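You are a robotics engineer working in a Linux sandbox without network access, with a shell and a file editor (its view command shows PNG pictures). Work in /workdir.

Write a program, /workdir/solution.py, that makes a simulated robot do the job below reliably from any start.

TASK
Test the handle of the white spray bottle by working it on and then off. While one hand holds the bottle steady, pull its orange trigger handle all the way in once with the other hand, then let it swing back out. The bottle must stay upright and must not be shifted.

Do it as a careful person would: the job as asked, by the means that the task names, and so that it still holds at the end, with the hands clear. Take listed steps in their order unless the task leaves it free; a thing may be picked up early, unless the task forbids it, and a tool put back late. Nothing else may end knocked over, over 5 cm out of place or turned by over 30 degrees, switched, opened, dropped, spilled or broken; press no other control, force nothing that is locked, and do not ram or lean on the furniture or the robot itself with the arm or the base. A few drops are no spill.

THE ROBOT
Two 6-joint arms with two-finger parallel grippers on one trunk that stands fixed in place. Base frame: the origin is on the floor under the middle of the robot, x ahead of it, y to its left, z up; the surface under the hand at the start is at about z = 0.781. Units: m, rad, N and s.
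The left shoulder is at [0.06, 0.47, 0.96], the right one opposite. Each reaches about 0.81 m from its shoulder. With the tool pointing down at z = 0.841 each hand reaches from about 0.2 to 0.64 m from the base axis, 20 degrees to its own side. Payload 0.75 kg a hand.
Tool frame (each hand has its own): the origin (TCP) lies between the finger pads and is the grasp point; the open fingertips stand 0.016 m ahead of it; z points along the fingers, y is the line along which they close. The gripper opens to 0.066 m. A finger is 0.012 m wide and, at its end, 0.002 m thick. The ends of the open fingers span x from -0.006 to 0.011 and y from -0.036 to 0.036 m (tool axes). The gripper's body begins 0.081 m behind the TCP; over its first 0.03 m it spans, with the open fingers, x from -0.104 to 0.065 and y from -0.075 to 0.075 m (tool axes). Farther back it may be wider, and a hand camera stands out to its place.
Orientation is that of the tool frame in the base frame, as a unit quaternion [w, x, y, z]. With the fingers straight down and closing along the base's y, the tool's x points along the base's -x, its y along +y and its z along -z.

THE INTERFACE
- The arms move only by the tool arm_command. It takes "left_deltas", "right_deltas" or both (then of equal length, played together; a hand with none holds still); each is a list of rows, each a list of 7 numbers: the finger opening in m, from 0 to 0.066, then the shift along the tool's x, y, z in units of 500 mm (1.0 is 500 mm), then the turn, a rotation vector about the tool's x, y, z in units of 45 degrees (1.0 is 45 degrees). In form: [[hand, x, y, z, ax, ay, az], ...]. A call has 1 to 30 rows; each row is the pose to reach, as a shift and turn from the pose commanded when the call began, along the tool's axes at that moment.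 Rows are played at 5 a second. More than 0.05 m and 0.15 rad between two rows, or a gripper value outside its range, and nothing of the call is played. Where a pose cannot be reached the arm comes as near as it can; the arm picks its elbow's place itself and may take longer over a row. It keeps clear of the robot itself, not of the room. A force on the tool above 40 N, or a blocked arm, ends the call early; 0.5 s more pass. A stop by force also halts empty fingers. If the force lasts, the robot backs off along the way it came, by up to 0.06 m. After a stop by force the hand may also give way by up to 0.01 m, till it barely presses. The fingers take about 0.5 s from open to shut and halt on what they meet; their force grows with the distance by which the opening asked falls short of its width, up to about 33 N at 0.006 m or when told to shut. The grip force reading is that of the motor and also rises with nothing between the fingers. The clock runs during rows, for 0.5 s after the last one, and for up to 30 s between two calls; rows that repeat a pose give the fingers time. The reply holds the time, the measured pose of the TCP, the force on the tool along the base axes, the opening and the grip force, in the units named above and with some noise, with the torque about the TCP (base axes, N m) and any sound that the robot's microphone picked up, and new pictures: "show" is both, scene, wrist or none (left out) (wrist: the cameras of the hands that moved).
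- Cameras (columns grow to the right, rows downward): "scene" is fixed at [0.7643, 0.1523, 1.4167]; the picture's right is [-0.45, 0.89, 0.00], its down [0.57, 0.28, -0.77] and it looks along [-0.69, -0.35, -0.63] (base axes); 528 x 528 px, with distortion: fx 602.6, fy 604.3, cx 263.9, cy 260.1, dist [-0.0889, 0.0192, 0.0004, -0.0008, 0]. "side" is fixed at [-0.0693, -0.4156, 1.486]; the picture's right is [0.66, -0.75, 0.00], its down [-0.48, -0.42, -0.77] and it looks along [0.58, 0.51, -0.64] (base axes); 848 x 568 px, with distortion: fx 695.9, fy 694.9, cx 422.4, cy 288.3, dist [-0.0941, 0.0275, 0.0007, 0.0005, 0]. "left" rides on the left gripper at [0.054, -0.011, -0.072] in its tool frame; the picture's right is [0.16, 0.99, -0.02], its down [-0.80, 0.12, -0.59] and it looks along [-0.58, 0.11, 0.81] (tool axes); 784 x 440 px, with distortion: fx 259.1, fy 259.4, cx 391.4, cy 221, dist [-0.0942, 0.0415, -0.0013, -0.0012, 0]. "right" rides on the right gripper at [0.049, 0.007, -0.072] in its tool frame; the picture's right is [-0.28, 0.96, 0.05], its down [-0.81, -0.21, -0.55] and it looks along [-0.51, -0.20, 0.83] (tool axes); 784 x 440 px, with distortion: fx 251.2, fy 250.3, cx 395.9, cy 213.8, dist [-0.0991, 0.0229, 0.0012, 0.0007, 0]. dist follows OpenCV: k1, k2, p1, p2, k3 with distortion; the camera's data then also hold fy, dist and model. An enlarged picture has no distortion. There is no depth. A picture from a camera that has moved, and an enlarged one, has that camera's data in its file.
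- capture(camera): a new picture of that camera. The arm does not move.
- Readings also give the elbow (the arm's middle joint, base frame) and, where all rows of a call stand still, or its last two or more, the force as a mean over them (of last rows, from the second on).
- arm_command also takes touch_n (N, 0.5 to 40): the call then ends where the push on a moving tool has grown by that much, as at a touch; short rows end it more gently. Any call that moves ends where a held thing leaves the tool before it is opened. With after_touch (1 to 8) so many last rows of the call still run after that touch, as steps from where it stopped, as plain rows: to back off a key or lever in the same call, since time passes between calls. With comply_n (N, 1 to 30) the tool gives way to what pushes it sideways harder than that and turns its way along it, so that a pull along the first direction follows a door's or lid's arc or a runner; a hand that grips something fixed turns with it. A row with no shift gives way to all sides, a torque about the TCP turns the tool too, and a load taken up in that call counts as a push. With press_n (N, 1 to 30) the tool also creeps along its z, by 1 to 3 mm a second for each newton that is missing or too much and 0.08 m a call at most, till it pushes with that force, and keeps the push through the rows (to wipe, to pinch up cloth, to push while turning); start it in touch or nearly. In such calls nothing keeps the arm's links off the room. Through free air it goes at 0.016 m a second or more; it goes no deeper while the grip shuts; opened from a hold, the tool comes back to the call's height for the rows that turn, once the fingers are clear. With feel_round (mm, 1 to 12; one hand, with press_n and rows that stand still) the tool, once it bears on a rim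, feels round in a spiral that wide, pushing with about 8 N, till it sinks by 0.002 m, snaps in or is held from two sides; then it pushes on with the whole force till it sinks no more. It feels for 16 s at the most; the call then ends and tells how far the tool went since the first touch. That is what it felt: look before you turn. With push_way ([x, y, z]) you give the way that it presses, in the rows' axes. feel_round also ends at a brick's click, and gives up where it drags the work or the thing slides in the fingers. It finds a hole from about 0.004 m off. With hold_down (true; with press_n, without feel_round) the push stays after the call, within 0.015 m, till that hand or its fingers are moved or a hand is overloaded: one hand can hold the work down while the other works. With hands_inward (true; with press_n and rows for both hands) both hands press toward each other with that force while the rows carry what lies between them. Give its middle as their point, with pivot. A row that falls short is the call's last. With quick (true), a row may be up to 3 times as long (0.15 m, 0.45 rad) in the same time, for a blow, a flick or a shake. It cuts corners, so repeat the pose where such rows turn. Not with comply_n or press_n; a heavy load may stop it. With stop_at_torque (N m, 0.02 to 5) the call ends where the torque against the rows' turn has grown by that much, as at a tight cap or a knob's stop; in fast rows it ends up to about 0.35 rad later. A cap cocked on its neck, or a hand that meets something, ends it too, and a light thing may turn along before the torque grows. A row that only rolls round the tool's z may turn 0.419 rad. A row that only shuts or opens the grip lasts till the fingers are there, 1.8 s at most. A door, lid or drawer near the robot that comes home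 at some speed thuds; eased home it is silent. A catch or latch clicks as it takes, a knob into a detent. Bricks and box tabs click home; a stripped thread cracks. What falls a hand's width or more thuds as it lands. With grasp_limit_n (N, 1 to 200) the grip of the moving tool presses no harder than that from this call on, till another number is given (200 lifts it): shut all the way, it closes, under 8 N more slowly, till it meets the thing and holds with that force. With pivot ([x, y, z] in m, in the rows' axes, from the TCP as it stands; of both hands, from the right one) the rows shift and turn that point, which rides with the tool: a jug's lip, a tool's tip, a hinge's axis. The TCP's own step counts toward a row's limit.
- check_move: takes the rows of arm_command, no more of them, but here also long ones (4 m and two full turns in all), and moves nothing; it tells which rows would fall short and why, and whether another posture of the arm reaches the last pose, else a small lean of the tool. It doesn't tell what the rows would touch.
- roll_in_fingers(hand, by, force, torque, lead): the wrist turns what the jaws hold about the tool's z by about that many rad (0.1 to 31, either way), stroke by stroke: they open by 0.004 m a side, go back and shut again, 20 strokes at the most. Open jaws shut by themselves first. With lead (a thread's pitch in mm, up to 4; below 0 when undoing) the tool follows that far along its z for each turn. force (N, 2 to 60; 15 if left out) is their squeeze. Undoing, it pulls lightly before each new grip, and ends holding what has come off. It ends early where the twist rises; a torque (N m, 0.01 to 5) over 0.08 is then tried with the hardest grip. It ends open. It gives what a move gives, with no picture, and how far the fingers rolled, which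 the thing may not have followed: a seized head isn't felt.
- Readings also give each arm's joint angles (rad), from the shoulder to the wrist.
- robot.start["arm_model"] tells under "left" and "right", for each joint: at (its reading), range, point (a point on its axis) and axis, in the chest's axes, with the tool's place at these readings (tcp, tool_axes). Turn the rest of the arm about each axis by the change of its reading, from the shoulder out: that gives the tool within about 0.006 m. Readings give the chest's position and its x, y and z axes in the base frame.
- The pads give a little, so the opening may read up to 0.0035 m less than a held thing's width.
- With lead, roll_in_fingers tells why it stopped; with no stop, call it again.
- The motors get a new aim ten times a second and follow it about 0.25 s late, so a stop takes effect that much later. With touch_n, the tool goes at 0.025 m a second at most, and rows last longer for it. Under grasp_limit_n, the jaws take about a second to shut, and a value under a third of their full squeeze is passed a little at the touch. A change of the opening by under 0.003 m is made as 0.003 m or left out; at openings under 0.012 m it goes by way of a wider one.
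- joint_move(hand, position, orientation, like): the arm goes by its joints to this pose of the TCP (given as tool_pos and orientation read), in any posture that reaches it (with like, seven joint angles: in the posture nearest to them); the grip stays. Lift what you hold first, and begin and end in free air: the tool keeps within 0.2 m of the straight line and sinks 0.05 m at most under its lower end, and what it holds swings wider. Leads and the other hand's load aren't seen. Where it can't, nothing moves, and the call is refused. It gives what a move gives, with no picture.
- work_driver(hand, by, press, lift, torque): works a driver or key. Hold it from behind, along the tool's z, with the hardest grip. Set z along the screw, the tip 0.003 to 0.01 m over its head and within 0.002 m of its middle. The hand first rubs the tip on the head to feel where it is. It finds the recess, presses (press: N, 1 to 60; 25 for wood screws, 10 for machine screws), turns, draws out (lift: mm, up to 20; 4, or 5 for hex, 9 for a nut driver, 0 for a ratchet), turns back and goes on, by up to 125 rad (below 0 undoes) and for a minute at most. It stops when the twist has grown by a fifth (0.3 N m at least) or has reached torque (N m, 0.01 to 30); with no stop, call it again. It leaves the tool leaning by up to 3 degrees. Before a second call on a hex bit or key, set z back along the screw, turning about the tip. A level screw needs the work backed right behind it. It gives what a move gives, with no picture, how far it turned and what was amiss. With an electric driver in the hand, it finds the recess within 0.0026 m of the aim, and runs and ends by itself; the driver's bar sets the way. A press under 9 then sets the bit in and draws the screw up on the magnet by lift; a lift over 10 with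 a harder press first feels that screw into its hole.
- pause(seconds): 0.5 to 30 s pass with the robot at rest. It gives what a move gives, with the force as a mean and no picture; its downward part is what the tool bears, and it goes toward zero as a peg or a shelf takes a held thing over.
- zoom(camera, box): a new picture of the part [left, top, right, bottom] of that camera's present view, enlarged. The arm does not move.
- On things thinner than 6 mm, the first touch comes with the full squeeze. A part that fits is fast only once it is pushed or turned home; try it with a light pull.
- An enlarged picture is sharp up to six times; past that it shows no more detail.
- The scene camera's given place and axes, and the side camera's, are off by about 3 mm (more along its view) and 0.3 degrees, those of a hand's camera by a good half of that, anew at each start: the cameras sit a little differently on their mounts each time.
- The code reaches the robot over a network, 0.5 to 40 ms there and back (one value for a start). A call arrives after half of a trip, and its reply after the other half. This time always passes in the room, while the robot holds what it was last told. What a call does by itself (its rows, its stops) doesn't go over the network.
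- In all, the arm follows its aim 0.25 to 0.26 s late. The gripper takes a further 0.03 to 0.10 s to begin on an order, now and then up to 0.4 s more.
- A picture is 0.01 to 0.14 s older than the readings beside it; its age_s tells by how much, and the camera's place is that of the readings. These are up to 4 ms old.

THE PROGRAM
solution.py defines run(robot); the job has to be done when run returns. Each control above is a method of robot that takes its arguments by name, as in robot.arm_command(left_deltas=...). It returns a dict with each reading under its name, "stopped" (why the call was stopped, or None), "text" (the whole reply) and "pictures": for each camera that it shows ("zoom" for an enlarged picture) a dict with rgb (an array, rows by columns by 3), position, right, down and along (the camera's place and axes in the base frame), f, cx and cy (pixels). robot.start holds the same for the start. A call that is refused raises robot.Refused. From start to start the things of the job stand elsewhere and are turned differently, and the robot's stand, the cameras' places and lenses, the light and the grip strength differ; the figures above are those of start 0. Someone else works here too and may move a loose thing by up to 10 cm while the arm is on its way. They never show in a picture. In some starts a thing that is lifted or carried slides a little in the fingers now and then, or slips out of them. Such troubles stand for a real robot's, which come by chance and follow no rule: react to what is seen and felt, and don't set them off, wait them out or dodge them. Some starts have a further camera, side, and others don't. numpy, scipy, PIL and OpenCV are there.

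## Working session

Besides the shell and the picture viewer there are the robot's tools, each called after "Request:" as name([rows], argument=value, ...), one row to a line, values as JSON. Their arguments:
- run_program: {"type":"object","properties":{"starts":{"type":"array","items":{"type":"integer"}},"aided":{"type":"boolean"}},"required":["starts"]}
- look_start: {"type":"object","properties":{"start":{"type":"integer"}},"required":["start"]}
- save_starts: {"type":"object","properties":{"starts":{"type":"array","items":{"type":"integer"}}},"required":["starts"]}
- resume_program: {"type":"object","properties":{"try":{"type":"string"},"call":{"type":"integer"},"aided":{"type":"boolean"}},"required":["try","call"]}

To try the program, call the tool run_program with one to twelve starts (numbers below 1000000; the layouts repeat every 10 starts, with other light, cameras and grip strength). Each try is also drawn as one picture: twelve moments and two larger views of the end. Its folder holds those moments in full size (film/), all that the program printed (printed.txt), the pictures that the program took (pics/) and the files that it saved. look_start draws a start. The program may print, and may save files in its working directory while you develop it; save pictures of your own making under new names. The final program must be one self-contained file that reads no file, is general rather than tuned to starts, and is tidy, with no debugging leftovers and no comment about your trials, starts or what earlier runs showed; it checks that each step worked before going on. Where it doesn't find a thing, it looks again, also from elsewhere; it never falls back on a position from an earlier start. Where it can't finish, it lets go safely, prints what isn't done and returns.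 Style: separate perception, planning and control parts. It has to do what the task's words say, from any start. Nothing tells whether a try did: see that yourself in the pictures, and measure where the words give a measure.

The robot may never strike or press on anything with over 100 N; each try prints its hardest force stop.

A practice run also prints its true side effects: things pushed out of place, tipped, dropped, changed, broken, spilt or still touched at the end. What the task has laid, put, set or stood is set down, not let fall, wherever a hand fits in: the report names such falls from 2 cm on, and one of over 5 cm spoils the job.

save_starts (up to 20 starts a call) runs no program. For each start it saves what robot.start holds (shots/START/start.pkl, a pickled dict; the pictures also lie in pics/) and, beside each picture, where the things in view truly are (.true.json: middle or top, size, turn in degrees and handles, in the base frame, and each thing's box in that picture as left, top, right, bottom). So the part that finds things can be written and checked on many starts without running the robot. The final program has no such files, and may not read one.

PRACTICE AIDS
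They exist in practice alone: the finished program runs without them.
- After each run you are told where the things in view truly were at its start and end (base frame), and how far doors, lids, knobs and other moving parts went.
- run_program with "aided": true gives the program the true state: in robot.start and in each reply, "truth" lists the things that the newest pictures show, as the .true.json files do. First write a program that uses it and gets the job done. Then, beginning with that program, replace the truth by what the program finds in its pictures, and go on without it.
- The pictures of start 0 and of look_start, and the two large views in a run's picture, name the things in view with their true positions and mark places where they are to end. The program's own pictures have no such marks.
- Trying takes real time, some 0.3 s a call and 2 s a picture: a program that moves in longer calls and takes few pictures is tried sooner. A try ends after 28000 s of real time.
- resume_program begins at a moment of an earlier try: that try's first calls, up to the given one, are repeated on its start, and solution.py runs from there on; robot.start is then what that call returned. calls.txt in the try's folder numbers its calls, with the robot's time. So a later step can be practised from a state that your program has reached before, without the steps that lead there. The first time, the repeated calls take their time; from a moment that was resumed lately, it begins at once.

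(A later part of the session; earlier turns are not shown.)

```bash
cd /workdir && wc -l dev/core.py && cat dev/core.py | sed -n 1,520p
```

```text
974 dev/core.py
"""Tests the trigger of a spray bottle.

One hand holds the bottle's body. The other comes in from the side, sets one finger behind the neck and
one on the trigger, squeezes once and opens again. The fixed cameras find the bottle; each hand is then
steered in by its own camera, since the arms' readings are too coarse for that.
"""
from dataclasses import dataclass
from itertools import product

import cv2
import numpy as np
from scipy.spatial import ConvexHull, cKDTree
from scipy.spatial.transform import Rotation

SIDES = ("left", "right")
UP = np.array([0.0, 0.0, 1.0])
OPEN = 0.066


class Trouble(Exception):
    """A step did not work."""


# ---------------------------------------------------------------------------------------------------------
# Geometry
# ---------------------------------------------------------------------------------------------------------

def rot(vector):
    return Rotation.from_rotvec(vector).as_matrix()


def rotvec(frame):
    return Rotation.from_matrix(frame[:3, :3]).as_rotvec()


def pose(rotation=np.eye(3), position=(0, 0, 0)):
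    frame = np.eye(4)
    frame[:3, :3], frame[:3, 3] = rotation, position
    return frame


def inv(frame):
    return pose(frame[:3, :3].T, -frame[:3, 3] @ frame[:3, :3])


def turn_about(vector, point):
    turn = rot(vector)
    return pose(turn, point - turn @ point)


def carry(frame, points):
    return np.asarray(points) @ frame[:3, :3].T + frame[:3, 3]


def apart(first, second):
    """Distance and angle between two frames."""
    change = inv(first) @ second
    return np.linalg.norm(change[:3, 3]), np.linalg.norm(rotvec(change))


def unit(vectors):
    return vectors / np.linalg.norm(vectors, axis=-1, keepdims=True)


def wrap(angle):
    return (angle + np.pi) % (2 * np.pi) - np.pi


def ramp(value, zero, one):
    return np.clip((value - zero) / (one - zero), 0, 1)


def read_pose(reply, side):
    w, x, y, z = reply[side + "_orientation"]
    return pose(Rotation.from_quat([x, y, z, w]).as_matrix(), reply[side + "_tool_pos"])


# ---------------------------------------------------------------------------------------------------------
# Perception
# ---------------------------------------------------------------------------------------------------------

NONE, WHITE, GREEN, ORANGE = range(4)

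# The bottle's shape in mm. Its frame: origin under the neck at the foot, x toward the nozzle, z up.
# Round parts: (z, radius). Body: (z, half length, half width, superellipse power).
# Flat parts: corners (x, z, half width). Labels, on +y and -y: (half length, bottom, top).
SHAPE = {
    "collar": [[160.0, 16.4], [177.7, 16.4]],
    "stem": [[177.7, 11.0], [190.1, 11.0]],
    "neck": [[134.6, 13.6], [160.0, 13.6]],
    "body": [[0.0, 37.5, 23.7, 2.7], [4.6, 41.3, 26.0, 2.7], [75.2, 41.3, 26.0, 2.7], [91.6, 36.7, 22.8, 2.7],
             [134.6, 13.6, 13.6, 2.0]],
    "nozzle": [[44.7, 203.7, 7.4], [57.4, 203.7, 7.4], [57.4, 218.5, 7.4], [44.7, 218.5, 7.4]],
    "head": [[43.4, 221.2, 10.8], [44.2, 200.7, 10.8], [12.6, 190.7, 10.8], [-15.6, 188.7, 10.8],
             [-31.1, 210.5, 10.8], [-23.3, 217.7, 10.8]],
    "tail": [[-15.6, 188.7, 10.8], [-33.4, 177.1, 10.8], [-39.6, 181.2, 10.8], [-33.1, 205.1, 10.8],
             [-31.1, 210.5, 10.8]],
    "trigger_top": [[31.4, 196.1, 6.4], [39.6, 199.2, 6.4], [46.5, 171.6, 6.4], [39.6, 173.8, 6.4]],
    "trigger_end": [[46.5, 171.6, 6.4], [39.6, 173.8, 6.4], [38.6, 152.4, 6.4], [43.5, 153.0, 6.4]],
    "labels": [[38.7, 7.9, 70.3], [35.9, 10.8, 60.9]],
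}
TRIGGER = ("trigger_top", "trigger_end")
TRIGGER_PIVOT = np.array([0.033, 0.0, 0.203])
TRIGGER_STROKE = np.radians(20)
COLLAR = np.array([0.0, 0.0, 0.169])
ROUGH_SURFACE_Z = 0.78  # only seeds the search; the fit finds the height
# Outline of one open fingertip in the tool frame, as the hand's camera sees it.
FINGERTIP = np.array([[-12.2, 36.4, -15], [-0.9, 33.3, 16], [7.5, 33.3, 16], [8.6, 36.3, 16], [14.9, 49.6, -15]]) / 1000


def ring(height, a, b, power):
    angles = np.linspace(0, 2 * np.pi, 32, endpoint=False)
    circle = np.column_stack([np.cos(angles), np.sin(angles)])
    return np.column_stack([np.sign(circle) * abs(circle) ** (2 / power) * [a, b], np.full(32, height)])


def shape_points(shape, swing):
    """The corners of each part in m, with the trigger swung in by an angle."""
    parts = {"body": np.vstack([ring(*row) for row in shape["body"]])}
    for name in ("collar", "stem", "neck"):
        parts[name] = np.vstack([ring(z, r, r, 2) for z, r in shape[name]])
    for name in ("nozzle", "head", "tail") + TRIGGER:
        parts[name] = np.array([[x, side * half, z] for x, z, half in shape[name] for side in (1, -1)])
    _, a, b, power = shape["body"][1]
    for name, side, (half, low, high) in zip(("front_label", "back_label"), (1, -1), shape["labels"]):
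        x = half * np.sin(np.linspace(-1.2, 1.2, 13)) / np.sin(1.2)
        y = side * b * (1 - abs(x / a) ** power) ** (1 / power)
        rims = [np.column_stack([x, y, np.full(len(x), z)]) for z in (low, high)]
        parts[name] = np.vstack([rims[0], rims[1][::-1]])[::side]
    parts = {name: points / 1000 for name, points in parts.items()}
    for name in TRIGGER:
        parts[name] = carry(turn_about([0, swing, 0], TRIGGER_PIVOT), parts[name])
    return parts


class BottleModel:
    """The bottle as convex parts; tells which colour edges an eye should see."""

    def __init__(self, scale=1.0, swing=0.0):
        self.scale = scale
        self.parts = {name: points * scale for name, points in shape_points(SHAPE, swing).items()}
        self.names = list(self.parts)
        self.colour = np.array([GREEN if "label" in name else WHITE if name in ("body", "neck", "head", "tail")
                                else ORANGE for name in self.names] + [NONE])
        self.planes = {name: np.unique(ConvexHull(points).equations.round(7), axis=0)
                       for name, points in self.parts.items() if "label" not in name}

    def first_hit(self, eye, points):
        """For the ray through each point: the part that it meets (-1 for none) and where, as a share of the ray."""
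        rays = points - eye
        nearest, part = np.full(len(rays), np.inf), np.full(len(rays), -1)
        for name, planes in self.planes.items():
            slope = rays @ planes[:, :3].T + 1e-12
            where = -(planes[:, :3] @ eye + planes[:, 3]) / slope
            enter = np.where(slope < 0, where, -np.inf).max(axis=1)
            leave = np.where(slope > 0, where, np.inf).min(axis=1)
            hit = (enter < leave) & (enter < nearest)
            nearest[hit], part[hit] = enter[hit], self.names.index(name)
        return part, nearest

    def rims(self, eye, spacing):
        """Points along the silhouette of every part, hidden or not, with their tangents and parts."""
        ahead = unit(0.7 * COLLAR - eye)
        across = np.cross(ahead, UP)
        screen = np.array([across, np.cross(ahead, across)])
        points, tangents, parts = [], [], []
        for index, (name, corners) in enumerate(self.parts.items()):
            if name in self.planes:
                rays = corners - eye
                corners = corners[ConvexHull(rays @ screen.T / (rays @ ahead)[:, None]).vertices]
            sides = np.roll(corners, -1, axis=0) - corners
            lengths = np.linalg.norm(sides, axis=1)
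            ends = np.cumsum(lengths)
            along = np.arange(spacing / 2, ends[-1], spacing * (1 if self.colour[index] == ORANGE else 2))
            k = np.searchsorted(ends, along)
            points.append(corners[k] + (1 - (ends[k] - along) / lengths[k])[:, None] * sides[k])
            tangents.append(sides[k])
            parts.append(np.full(len(k), index))
        return np.vstack(points), np.vstack(tangents), np.concatenate(parts)

    def outline(self, eye, spacing):
        """The visible edge points, their outward directions and the parts that give them their colour."""
        points, tangents, part = self.rims(eye, spacing)
        outward = unit(np.cross(tangents, points - eye))
        inner, _ = self.first_hit(eye, points - 0.8 * spacing * outward)
        outer, _ = self.first_hit(eye, points + 0.8 * spacing * outward)
        _, depth = self.first_hit(eye, points - 0.0001 * outward)
        own, other = self.colour[part], self.colour[outer]
        buried = (1 - depth) * np.linalg.norm(points - eye, axis=1)
        keep = np.where(own == GREEN, (buried < 0.001) & (inner == 0) & (outer == 0),
                        (buried < 0.006) & (inner == part) & (own != other))
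        outward[other > own] *= -1
        return points[keep], outward[keep], np.where(other > own, outer, part)[keep]


class View:
    """A picture with its camera. Layers: red, green, blue, then how green, how orange and how hidden a pixel is."""

    def __init__(self, picture, on_hand=False):
        axes = np.column_stack([picture["right"], picture["down"], picture["along"]])
        self.frame = pose(Rotation.from_matrix(axes).as_matrix(), picture["position"])
        self.focal = np.array([picture["f"], picture.get("fy", picture["f"])])
        self.centre = np.array([picture["cx"], picture["cy"]])
        self.dist = np.array(picture.get("dist", np.zeros(5)), float)
        rgb = cv2.GaussianBlur(np.asarray(picture["rgb"], np.float32), (0, 0), 0.8)
        top = rgb.max(axis=2)
        pale = (rgb.min(axis=2) > 0.55 * top) & (top > 60)
        if pale.sum() > 500:
            cast = np.median(rgb[pale], axis=0)
            rgb = rgb * (cast.mean() / cast)
        r, g, b = np.moveaxis(rgb, 2, 0)
        hue = (g - b) / np.maximum(r - b, 1)
        orange = ramp((r - b) / (r + 10), 0.45, 0.72) * ramp(hue, 0.1, 0.2) * ramp(hue, 0.85, 0.72) * ramp(r - b, 15, 35)
        green = ramp((g - np.maximum(r, b)) / (g + 15), 0.06, 0.22) * ramp(g, 20, 35)
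        fingers = ramp(top, 75, 55) * (1 - np.maximum(orange, green)) * on_hand
        self.rgb = rgb.astype(np.float32)
        self.marks = np.dstack([green, orange, fingers]).astype(np.float32)
        self.size = np.array(top.shape[::-1])

    @property
    def eye(self):
        return self.frame[:3, 3]

    def project(self, points):
        local = carry(inv(self.frame), points)
        x, y = (local[:, :2] / np.maximum(local[:, 2:], 1e-3)).T
        k1, k2, p1, p2, k3 = self.dist
        r2 = x * x + y * y
        radial = 1 + r2 * (k1 + r2 * (k2 + r2 * k3))
        bent = np.column_stack([x * radial + 2 * p1 * x * y + p2 * (r2 + 2 * x * x),
                                y * radial + p1 * (r2 + 2 * y * y) + 2 * p2 * x * y])
        return bent * self.focal + self.centre

    def ray(self, pixel):
        bent = (np.asarray(pixel, float) - self.centre) / self.focal
        flat = cv2.undistortPoints(bent.reshape(1, 1, 2), np.eye(3), self.dist).ravel()
        return self.frame[:3, :3] @ unit(np.r_[flat, 1])

    def edges(self, model, place, spacing=0.0015):
        """The model's edges in the picture: points, pixels, outward steps of 1 mm in pixels, and parts."""
        points, outward, part = model.outline(carry(inv(place), self.eye), spacing)
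        pixels = self.project(carry(place, points))
        normal = self.project(carry(place, points + 0.001 * outward)) - pixels
        inside = np.all((pixels > 3) & (pixels < self.size - 4), axis=1)
        return points[inside], pixels[inside], normal[inside], part[inside]

    def sample(self, pixels):
        grid = pixels.astype(np.float32)
        return np.dstack([cv2.remap(layers, grid, None, cv2.INTER_LINEAR, borderMode=cv2.BORDER_REPLICATE)
                          for layers in (self.rgb, self.marks)])


@dataclass
class Fit:
    """The bottle's pose by one picture, with the shares of its orange and other edges that were found there."""
    place: np.ndarray
    eye: np.ndarray
    orange: float = 0.0
    other: float = 0.0
    support: float = 0.0

    @property
    def good(self):
        return self.orange > 0.5 and self.other > 0.35 and self.orange + self.other > 1.1


@dataclass
class Bottle:
    place: np.ndarray
    model: BottleModel


def slide_outline(view, model, place, reach_mm):
    """Slides the outline over the picture; gives the best score and the pose that belongs to it."""
    _, pixels, normal, part = view.edges(model, place, spacing=0.003)
    coloured = model.colour[part] > WHITE
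    pixels, normal, orange = pixels[coloured], normal[coloured], model.colour[part][coloured] == ORANGE
    if orange.sum() < 8:
        return -np.inf, place
    line = np.arange(-reach_mm, reach_mm + 0.1, 1.5) * np.median(np.linalg.norm(normal[orange], axis=1))
    shifts = np.stack(np.meshgrid(line, line), axis=-1).reshape(-1, 1, 2)
    inner, outer = (view.sample(pixels + mm * normal + shifts) for mm in (-2.2, 2.8))
    contrast = inner - outer
    score = np.where(orange, contrast[..., 4] - 0.3 * (1 - inner[..., 5]), 0.5 * contrast[..., 3]).sum(axis=1)
    middle = pixels[orange].mean(axis=0)
    swing = np.cross(view.ray(middle), view.ray(middle + shifts[score.argmax(), 0]))
    collar = carry(place, COLLAR)
    return score.max(), pose(position=carry(turn_about(swing, view.eye), collar) - collar) @ place


def match_edges(view, pixels, normal, colour, radius):
    """Looks along each normal for an edge of that colour; gives its offset in pixels and its weight."""
    offsets = np.arange(-radius - 3, radius + 3.25, 0.5)
    strip = view.sample(pixels[:, None] + offsets[:, None] * normal[:, None])
    offsets, inner, outer = offsets[6:-6], strip[:, :-12], strip[:, 12:]
    drop = np.maximum(inner - outer, strip[:, 3:-9] - strip[:, 9:-3])
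    drop = np.where((colour == ORANGE)[:, None], drop[..., 4], drop[..., 3])
    slope = np.linalg.norm(strip[:, 2:, :3] - strip[:, :-2, :3], axis=2)
    before, here, after = slope[:, 4:-6], slope[:, 5:-5], slope[:, 6:-4]
    steepest = (here * (drop > 0.25)).max(axis=1, keepdims=True).clip(1)
    quality = np.where((colour == WHITE)[:, None], 0.5 * ramp(here, 3, 12) * (inner[..., 3:5].max(axis=2) < 0.2),
                       ramp(drop, 0.25, 0.7) * np.sqrt(here / steepest))
    quality *= (np.maximum(inner[..., 5], outer[..., 5]) < 0.5) & (here >= before) & (here > after)
    best = (quality * (1 - 0.6 * abs(offsets) / radius)).argmax(axis=1)
    before, here, after, quality = (a[np.arange(len(best)), best] for a in (before, here, after, quality))
    finer = 0.25 * (before - after) / np.minimum(before - 2 * here + after, -1e-6)
    return offsets[best] + np.clip(finer, -0.5, 0.5), quality


def fit_outline(view, model, guess, prior, about, sigma):
    """Refines a guessed pose on the picture's edges. The prior may shift, and turn about a point, by about sigma."""
    def placed(x):
        return pose(position=x[:3]) @ turn_about(x[3:], about) @ prior

    sigma, change = np.array(sigma), guess @ inv(prior)
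    x = np.r_[carry(change, about) - about, rotvec(change)]
    for reach_mm in (7, 7, 5, 4, 3, 3, 2, 2, 1.5, 1.5):
        points, pixels, normal, part = view.edges(model, placed(x))
        if len(points) < 20:
            return Fit(guess, view.eye)
        per_mm, normal, colour = np.linalg.norm(normal, axis=1), unit(normal), model.colour[part]
        radius = max(3.0, np.round(reach_mm * np.median(per_mm)))
        offset, weight = match_edges(view, pixels, normal, colour, radius)
        weight *= (colour > WHITE) | (reach_mm <= 4)
        nudged = [view.project(carry(placed(x + 1e-5 * axis), points)) for axis in np.eye(6)]
        slopes = ((nudged - pixels) * normal).sum(axis=2).T / 1e-5
        noise, step = np.maximum(0.5, 0.3 * per_mm), np.zeros(6)
        for soft in np.geomspace(radius, radius / 4, 5):
            w = weight / (1 + ((offset - slopes @ step) / soft) ** 2) ** 2 / (3 * noise) ** 2
            step = np.linalg.solve(slopes.T @ (slopes * w[:, None]) + np.diag(sigma ** -2),
                                   slopes.T @ (w * offset) - x / sigma ** 2)
        x = x + step
    found = (weight > 0.2) & (abs(offset - slopes @ step) < 2.5 * noise)
    in_view = found | (view.sample(np.array([pixels - 3 * normal, pixels + 3 * normal]))[..., 5].max(axis=0) < 0.5)
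    shares = [(found & kind).sum() / max((in_view & kind).sum(), 50) for kind in (colour == ORANGE, colour != ORANGE)]
    return Fit(placed(x), view.eye, *shares, support=found.sum() - 0.4 * in_view.sum())


def upright_guesses(view, model, collars, reach_mm):
    """Upright poses with the collar near one of these points, best first."""
    guesses = [slide_outline(view, model, pose(rot(yaw * UP), collar - COLLAR), reach_mm)
               for collar in collars for yaw in np.radians(np.arange(0, 360, 20))]
    return [place for score, place in sorted(guesses, key=lambda guess: -guess[0]) if score > 5]


def orange_spots(view):
    """Where the largest orange patches would be if they were the collar of a bottle within reach."""
    _, _, stats, middles = cv2.connectedComponentsWithStats((view.marks[..., 1] > 0.6).astype(np.uint8))
    spots = []
    for area, middle in zip(stats[1:, cv2.CC_STAT_AREA], middles[1:]):
        ray = view.ray(middle)
        distance = (ROUGH_SURFACE_Z + COLLAR[2] - view.eye[2]) / (ray[2] - 1e-9)
        spot, area_mm = view.eye + distance * ray, area * (1000 * distance / view.focal[0]) ** 2
        if distance > 0.1 and 80 < area_mm < 4000 and 0.15 < spot[0] < 0.85 and abs(spot[1]) < 0.45:
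            spots.append((area_mm, spot))
    return [spot for _, spot in sorted(spots, key=lambda entry: -entry[0])[:5]]


def fit_upright(view, model, guesses, tilt=0.007):
    """The best good fit from these guesses, or None."""
    fits = [fit_outline(view, model, guess, guess, carry(guess, COLLAR), [0.03] * 3 + [tilt, tilt, 0.4])
            for guess in guesses]
    return max((fit for fit in fits if fit.good), key=lambda fit: fit.support, default=None)


def combine(fits):
    """One upright bottle from the fits of one or more cameras; views that cross also give its size."""
    rows, values = [[0, 0, 0, 1 / 0.015]], [1 / 0.015]
    for fit in fits:
        rows += list(np.column_stack([np.eye(3), fit.eye - carry(fit.place, COLLAR)]) / 0.004)
        values += list(fit.eye / 0.004)
    *collar, scale = np.linalg.lstsq(np.array(rows), np.array(values), rcond=None)[0]
    nozzle = sum(fit.place[:3, 0] * max(fit.support, 1) for fit in fits)
    return Bottle(pose(rot(np.arctan2(nozzle[1], nozzle[0]) * UP), collar - scale * COLLAR), BottleModel(scale))


class FixedCameras:
    """Finds the bottle with the cameras in the room."""

    def __init__(self, robot):
        self.robot = robot
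        self.model = BottleModel()
        self.views = {name: View(picture) for name, picture in robot.start["pictures"].items() if name not in SIDES}

    def close_up(self, camera, place):
        """An enlarged view of the bottle's place, or None if the camera doesn't cover it."""
        view, middle = self.views[camera], carry(place, [0, 0, 0.12])
        half = 0.135 * view.focal[0] / np.linalg.norm(middle - view.eye)
        corners = np.clip(view.project([middle]) + [[-half], [half]], 0, view.size).astype(int)
        if np.any(corners[1] - corners[0] < half):
            return None
        return View(self.robot.zoom(camera=camera, box=corners.ravel().tolist())["pictures"]["zoom"])

    def look_at(self, place):
        """The bottle, if it stands upright near this place."""
        fits = []
        for camera in self.views:
            view = self.close_up(camera, place)
            if view is not None:
                guesses = upright_guesses(view, self.model, [carry(place, COLLAR)], 24)
                fits.append(fit_upright(view, self.model, guesses[:3]))
        fits = sorted(filter(None, fits), key=lambda fit: -fit.support)
        agreeing = [fit for fit in fits if np.all(np.less(apart(fit.place, fits[0].place), (0.07, 0.2)))]
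        return combine(agreeing) if fits else None

    def search(self):
        """The bottle, wherever it stands; None if no camera shows it."""
        for camera in self.views:
            view = View(self.robot.capture(camera=camera)["pictures"][camera])
            for guess in upright_guesses(view, self.model, orange_spots(view), 21)[:1]:
                bottle = self.look_at(guess)
                if bottle:
                    return bottle
        return None


class HandCamera:
    """Tells where a hand truly is against the bottle."""

    def __init__(self, side):
        self.side = side
        self.mount_error = None
        self.forget()

    def forget(self):
        self.bias = np.eye(4)  # the true tool frame within the frame that is read
        self.tracking = False

    def tool(self, reply):
        return read_pose(reply, self.side) @ self.bias

    def view(self, reply):
        view = View(reply["pictures"][self.side], on_hand=True)
        view.frame = inv(read_pose(reply, self.side)) @ view.frame
        if self.mount_error is None and reply[self.side + "_width"] > OPEN - 0.0015:
            self.mount_error = self.fingertip_offset(view)
        if self.mount_error is not None:
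            view.frame[:3, 3] -= self.mount_error
        view.frame = self.tool(reply) @ view.frame
        return view

    @staticmethod
    def fingertip_offset(view):
        """How far the open fingertips seem to lie off their place in the tool frame; None if they aren't clear."""
        share = np.linspace(0.1, 0.9, 10)[:, None]
        runs = [(tip[k], tip[k + 1] - tip[k], side) for side in (1, -1) for tip in [FINGERTIP * [1, side, 1]]
                for k in (0, 1, 3)]
        points = np.vstack([first + share * run for first, run, _ in runs])
        tangents = np.repeat([run * side for _, run, side in runs], len(share), axis=0)
        shift = np.zeros(3)
        for radius in (20, 14, 8, 4, 4):
            pixels = view.project(points + shift)
            normal = unit(view.project(points + shift + 0.01 * tangents) - pixels)[:, ::-1] * [1, -1]
            offsets = np.arange(-radius, radius + 0.1, 0.5)
            grey = view.sample(pixels[:, None] + offsets[:, None] * normal[:, None])[..., :3].mean(axis=2)
            rise = grey[:, 2:] - grey[:, :-2]
            offset, clear = offsets[1:-1][rise.argmax(axis=1)], rise.max(axis=1) > 6
            nudged = [view.project(points + shift + 1e-4 * axis) for axis in np.eye(3)]
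            slopes, step = ((nudged - pixels) * normal).sum(axis=2).T / 1e-4, np.zeros(3)
            for soft in np.geomspace(radius, 1, 5):
                w = clear / (1 + ((offset - slopes @ step) / soft) ** 2) ** 2
                step = np.linalg.solve(slopes.T @ (slopes * w[:, None]) + np.eye(3) / 0.002 ** 2,
                                       slopes.T @ (w * offset) - shift / 0.002 ** 2)
            shift += step
        return shift if np.mean(clear & (abs(offset) < 1.1)) > 0.75 and np.linalg.norm(shift) < 0.008 else None

    def sight(self, reply, bottle):
        """Updates the bias from the reply's picture; gives the tool's pose in the bottle's frame."""
        view, tool = self.view(reply), self.tool(reply)
        reach_mm, shift, turn = (15, 0.004, 0.02) if self.tracking else (60, 0.012, 0.06)
        _, guess = slide_outline(view, bottle.model, bottle.place, reach_mm)
        fit = fit_outline(view, bottle.model, guess, bottle.place, tool[:3, 3], [shift] * 3 + [turn] * 3)
        seen = inv(fit.place) @ tool
        if not fit.good or np.any(np.greater(apart(tool, bottle.place @ seen), (4.5 * shift, 4.5 * turn))):
            raise Trouble(f"the {self.side} hand's camera doesn't show the bottle where it should be")
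        self.bias = inv(read_pose(reply, self.side)) @ bottle.place @ seen
        self.tracking = True
        return seen

    def search(self, reply):
        """The bottle, roughly, from a picture taken from above; None if it isn't in it."""
        view, model = self.view(reply), BottleModel()
        fit = fit_upright(view, model, upright_guesses(view, model, orange_spots(view), 21)[:4], tilt=0.07)
        return combine([fit]) if fit else None

    def trigger_swing(self, reply, bottle):
        """How far the trigger is in, by the reply's picture; None if that doesn't show."""
        try:
            self.sight(reply, bottle)
        except Trouble:
            return None
        view, swings, scores = self.view(reply), np.radians(np.arange(-6, 28, 2.0)), []
        for swing in swings:
            model = BottleModel(bottle.model.scale, swing)
            _, pixels, normal, part = view.edges(model, bottle.place)
            inner, outer = view.sample(np.array([pixels - normal, pixels + normal]))
            on_trigger = np.isin(part, [model.names.index(name) for name in TRIGGER])
            scores.append(((inner[:, 4] - outer[:, 4]) * (1 - outer[:, 5]))[on_trigger].sum())
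        if max(scores) < 10:
            return None
        return np.average(swings, weights=np.clip(np.array(scores) - 0.8 * max(scores), 0, None))


# ---------------------------------------------------------------------------------------------------------
# Planning
# ---------------------------------------------------------------------------------------------------------

# The room that a hand takes up, as boxes in the tool frame: x from, x to, half width, z from, z to.
HAND_BOXES = [(-0.015, 0.02, 0.045, -0.045, 0.016), (-0.03, 0.03, 0.06, -0.081, -0.045),
              (-0.036, 0.036, 0.075, -0.11, -0.081), (-0.104, -0.036, 0.025, -0.14, -0.097),
              (0.036, 0.07, 0.03, -0.095, -0.06), (-0.035, 0.035, 0.035, -0.22, -0.11)]
HAND = np.vstack([list(product(np.linspace(x0, x1, 4), np.linspace(-y, y, 6), np.linspace(z0, z1, 3)))
                  for x0, x1, y, z0, z1 in HAND_BOXES])
DECK_AHEAD, DECK_BELOW = 0.12, 0.127  # front edge and top of the robot's own deck, from a shoulder
PAD = np.array([0.0033, 0.0, 0.004])  # between the middles of the finger pads, in the tool frame
HOLD_POINT = np.array([0.0, 0.0, 0.074])  # top of the body's straight part
PINCH_POINT = np.array([0.0155, 0.0, 0.153])  # midway between the back of the neck and the trigger's face
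PINCH_ROLL = np.radians(6)  # keeps the rear finger under the collar and the front one well on the trigger
TRAVEL_HEIGHT = 0.36  # over the bottle's foot
# Stations on the way in: distance back, height over the grasp, and the miss allowed along the tool's x, y and z.
```

```bash
cd /workdir && cat dev/tail.py dev/lg.sh; ls runs
```

```text
# ---- debug wrapper
import pickle, traceback
np.set_printoptions(precision=1, suppress=True, linewidth=200)
_run = run
HIDE = []
class _Proxy:
    def __init__(s, r, log):
        s._r, s._log, s.Refused, s.n, s.calls = r, log, r.Refused, 0, []
        s.start = dict(r.start); s.start['pictures'] = {k: v for k, v in r.start['pictures'].items() if k not in HIDE}
    def __getattr__(s, name):
        def f(**k):
            try: r = getattr(s._r, name)(**k)
            except s.Refused as e:
                print('REFUSED', name, e, file=s._log, flush=True); raise
            s.n += 1
            s.calls.append((name, k, {a: b for a, b in r.items() if a != 'pictures'}))
            a = k.get('hand') or ('left' if 'left_deltas' in k else 'right' if 'right_deltas' in k else None)
            o = f'{s.n} {name[:5]} '
            if a: o += f"{a[0]} t{r['time']} w{r[a+'_width']*1e3:.1f} g{r[a+'_grip_force']} F{np.round(r[a+'_ft_force']).astype(int)} {r['stopped'] or ''}"
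            else: o += k.get('camera', '')
            ex = [l for l in r['text'].split('\n') if not l.startswith(('left_', 'right_', 'chest', 'time', 'left joints', 'right joints'))]
            if a and ex: o += str(ex)
            for t in r.get('truth', []):
                if t['name'] == 'craft cleaner bottle': o += f" B{t['centre']} y{t['yaw']} t{t['tilt']}"
                if t['name'] == 'craft cleaner bottle trigger': o += f" T{t['now']}"
            print('\n' + o, end='', file=s._log, flush=True)
            return r
        return f
def run(robot):
    log = open('log.txt', 'w'); px = _Proxy(robot, log); rec = []; G = globals()
    P = lambda *a: print('', *a, end='', file=log, flush=True)
    def hook(owner, name, after):
        old = owner[name] if isinstance(owner, dict) else getattr(owner, name)
        def new(*a, **k):
            r = old(*a, **k); after(r, *a); return r
        owner.__setitem__(name, new) if isinstance(owner, dict) else setattr(owner, name, new)
    st = {}
    def f1(r, view, model, guess, prior, about, sigma):
        rec.append((px.n, view.frame, r.place, guess, prior, about, sigma, model.scale, r.orange, r.other))
        if sigma[0] < 0.029: P(f'fit {r.orange:.2f} {r.other:.2f}')
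    hook(G, 'fit_outline', f1)
    hook(G, 'combine', lambda r, fits: P('bottle', r.place[:3, 3] * 1e3, f'{np.degrees(rotvec(r.place)[2]):.1f} s{r.model.scale:.3f}', [f'{f.orange:.2f}/{f.other:.2f}' for f in fits]))
    hook(Approach, 'station', lambda r, s, place, *a: st.update({s.side: inv(place) @ r}))
    def f2(r, s, reply, b):
        m = inv(st[s.side]) @ r; P('miss', m[:3, 3] * 1e3, np.degrees(rotvec(m)), 'bias', s.bias[:3, 3] * 1e3, np.degrees(rotvec(s.bias)))
    hook(HandCamera, 'sight', f2)
    hook(HandCamera, 'trigger_swing', lambda r, *a: P('SWING', None if r is None else round(np.degrees(r), 1)))
    try: _run(px)
    finally:
        pickle.dump(dict(fits=rec, calls=px.calls, start={k: v for k, v in robot.start.items() if k != 'pictures'}), open('out.pkl', 'wb'))
sed -e 's/  */ /g; s/\[ /[/g; s/ \]/]/g; s/arm_c //' runs/$1/log.txt | cut -c1-${2:-230}
002_start1
002_start4
002_start7
002_start9
003_start5
003_start6
004_start4
004_start8
005_start6
```

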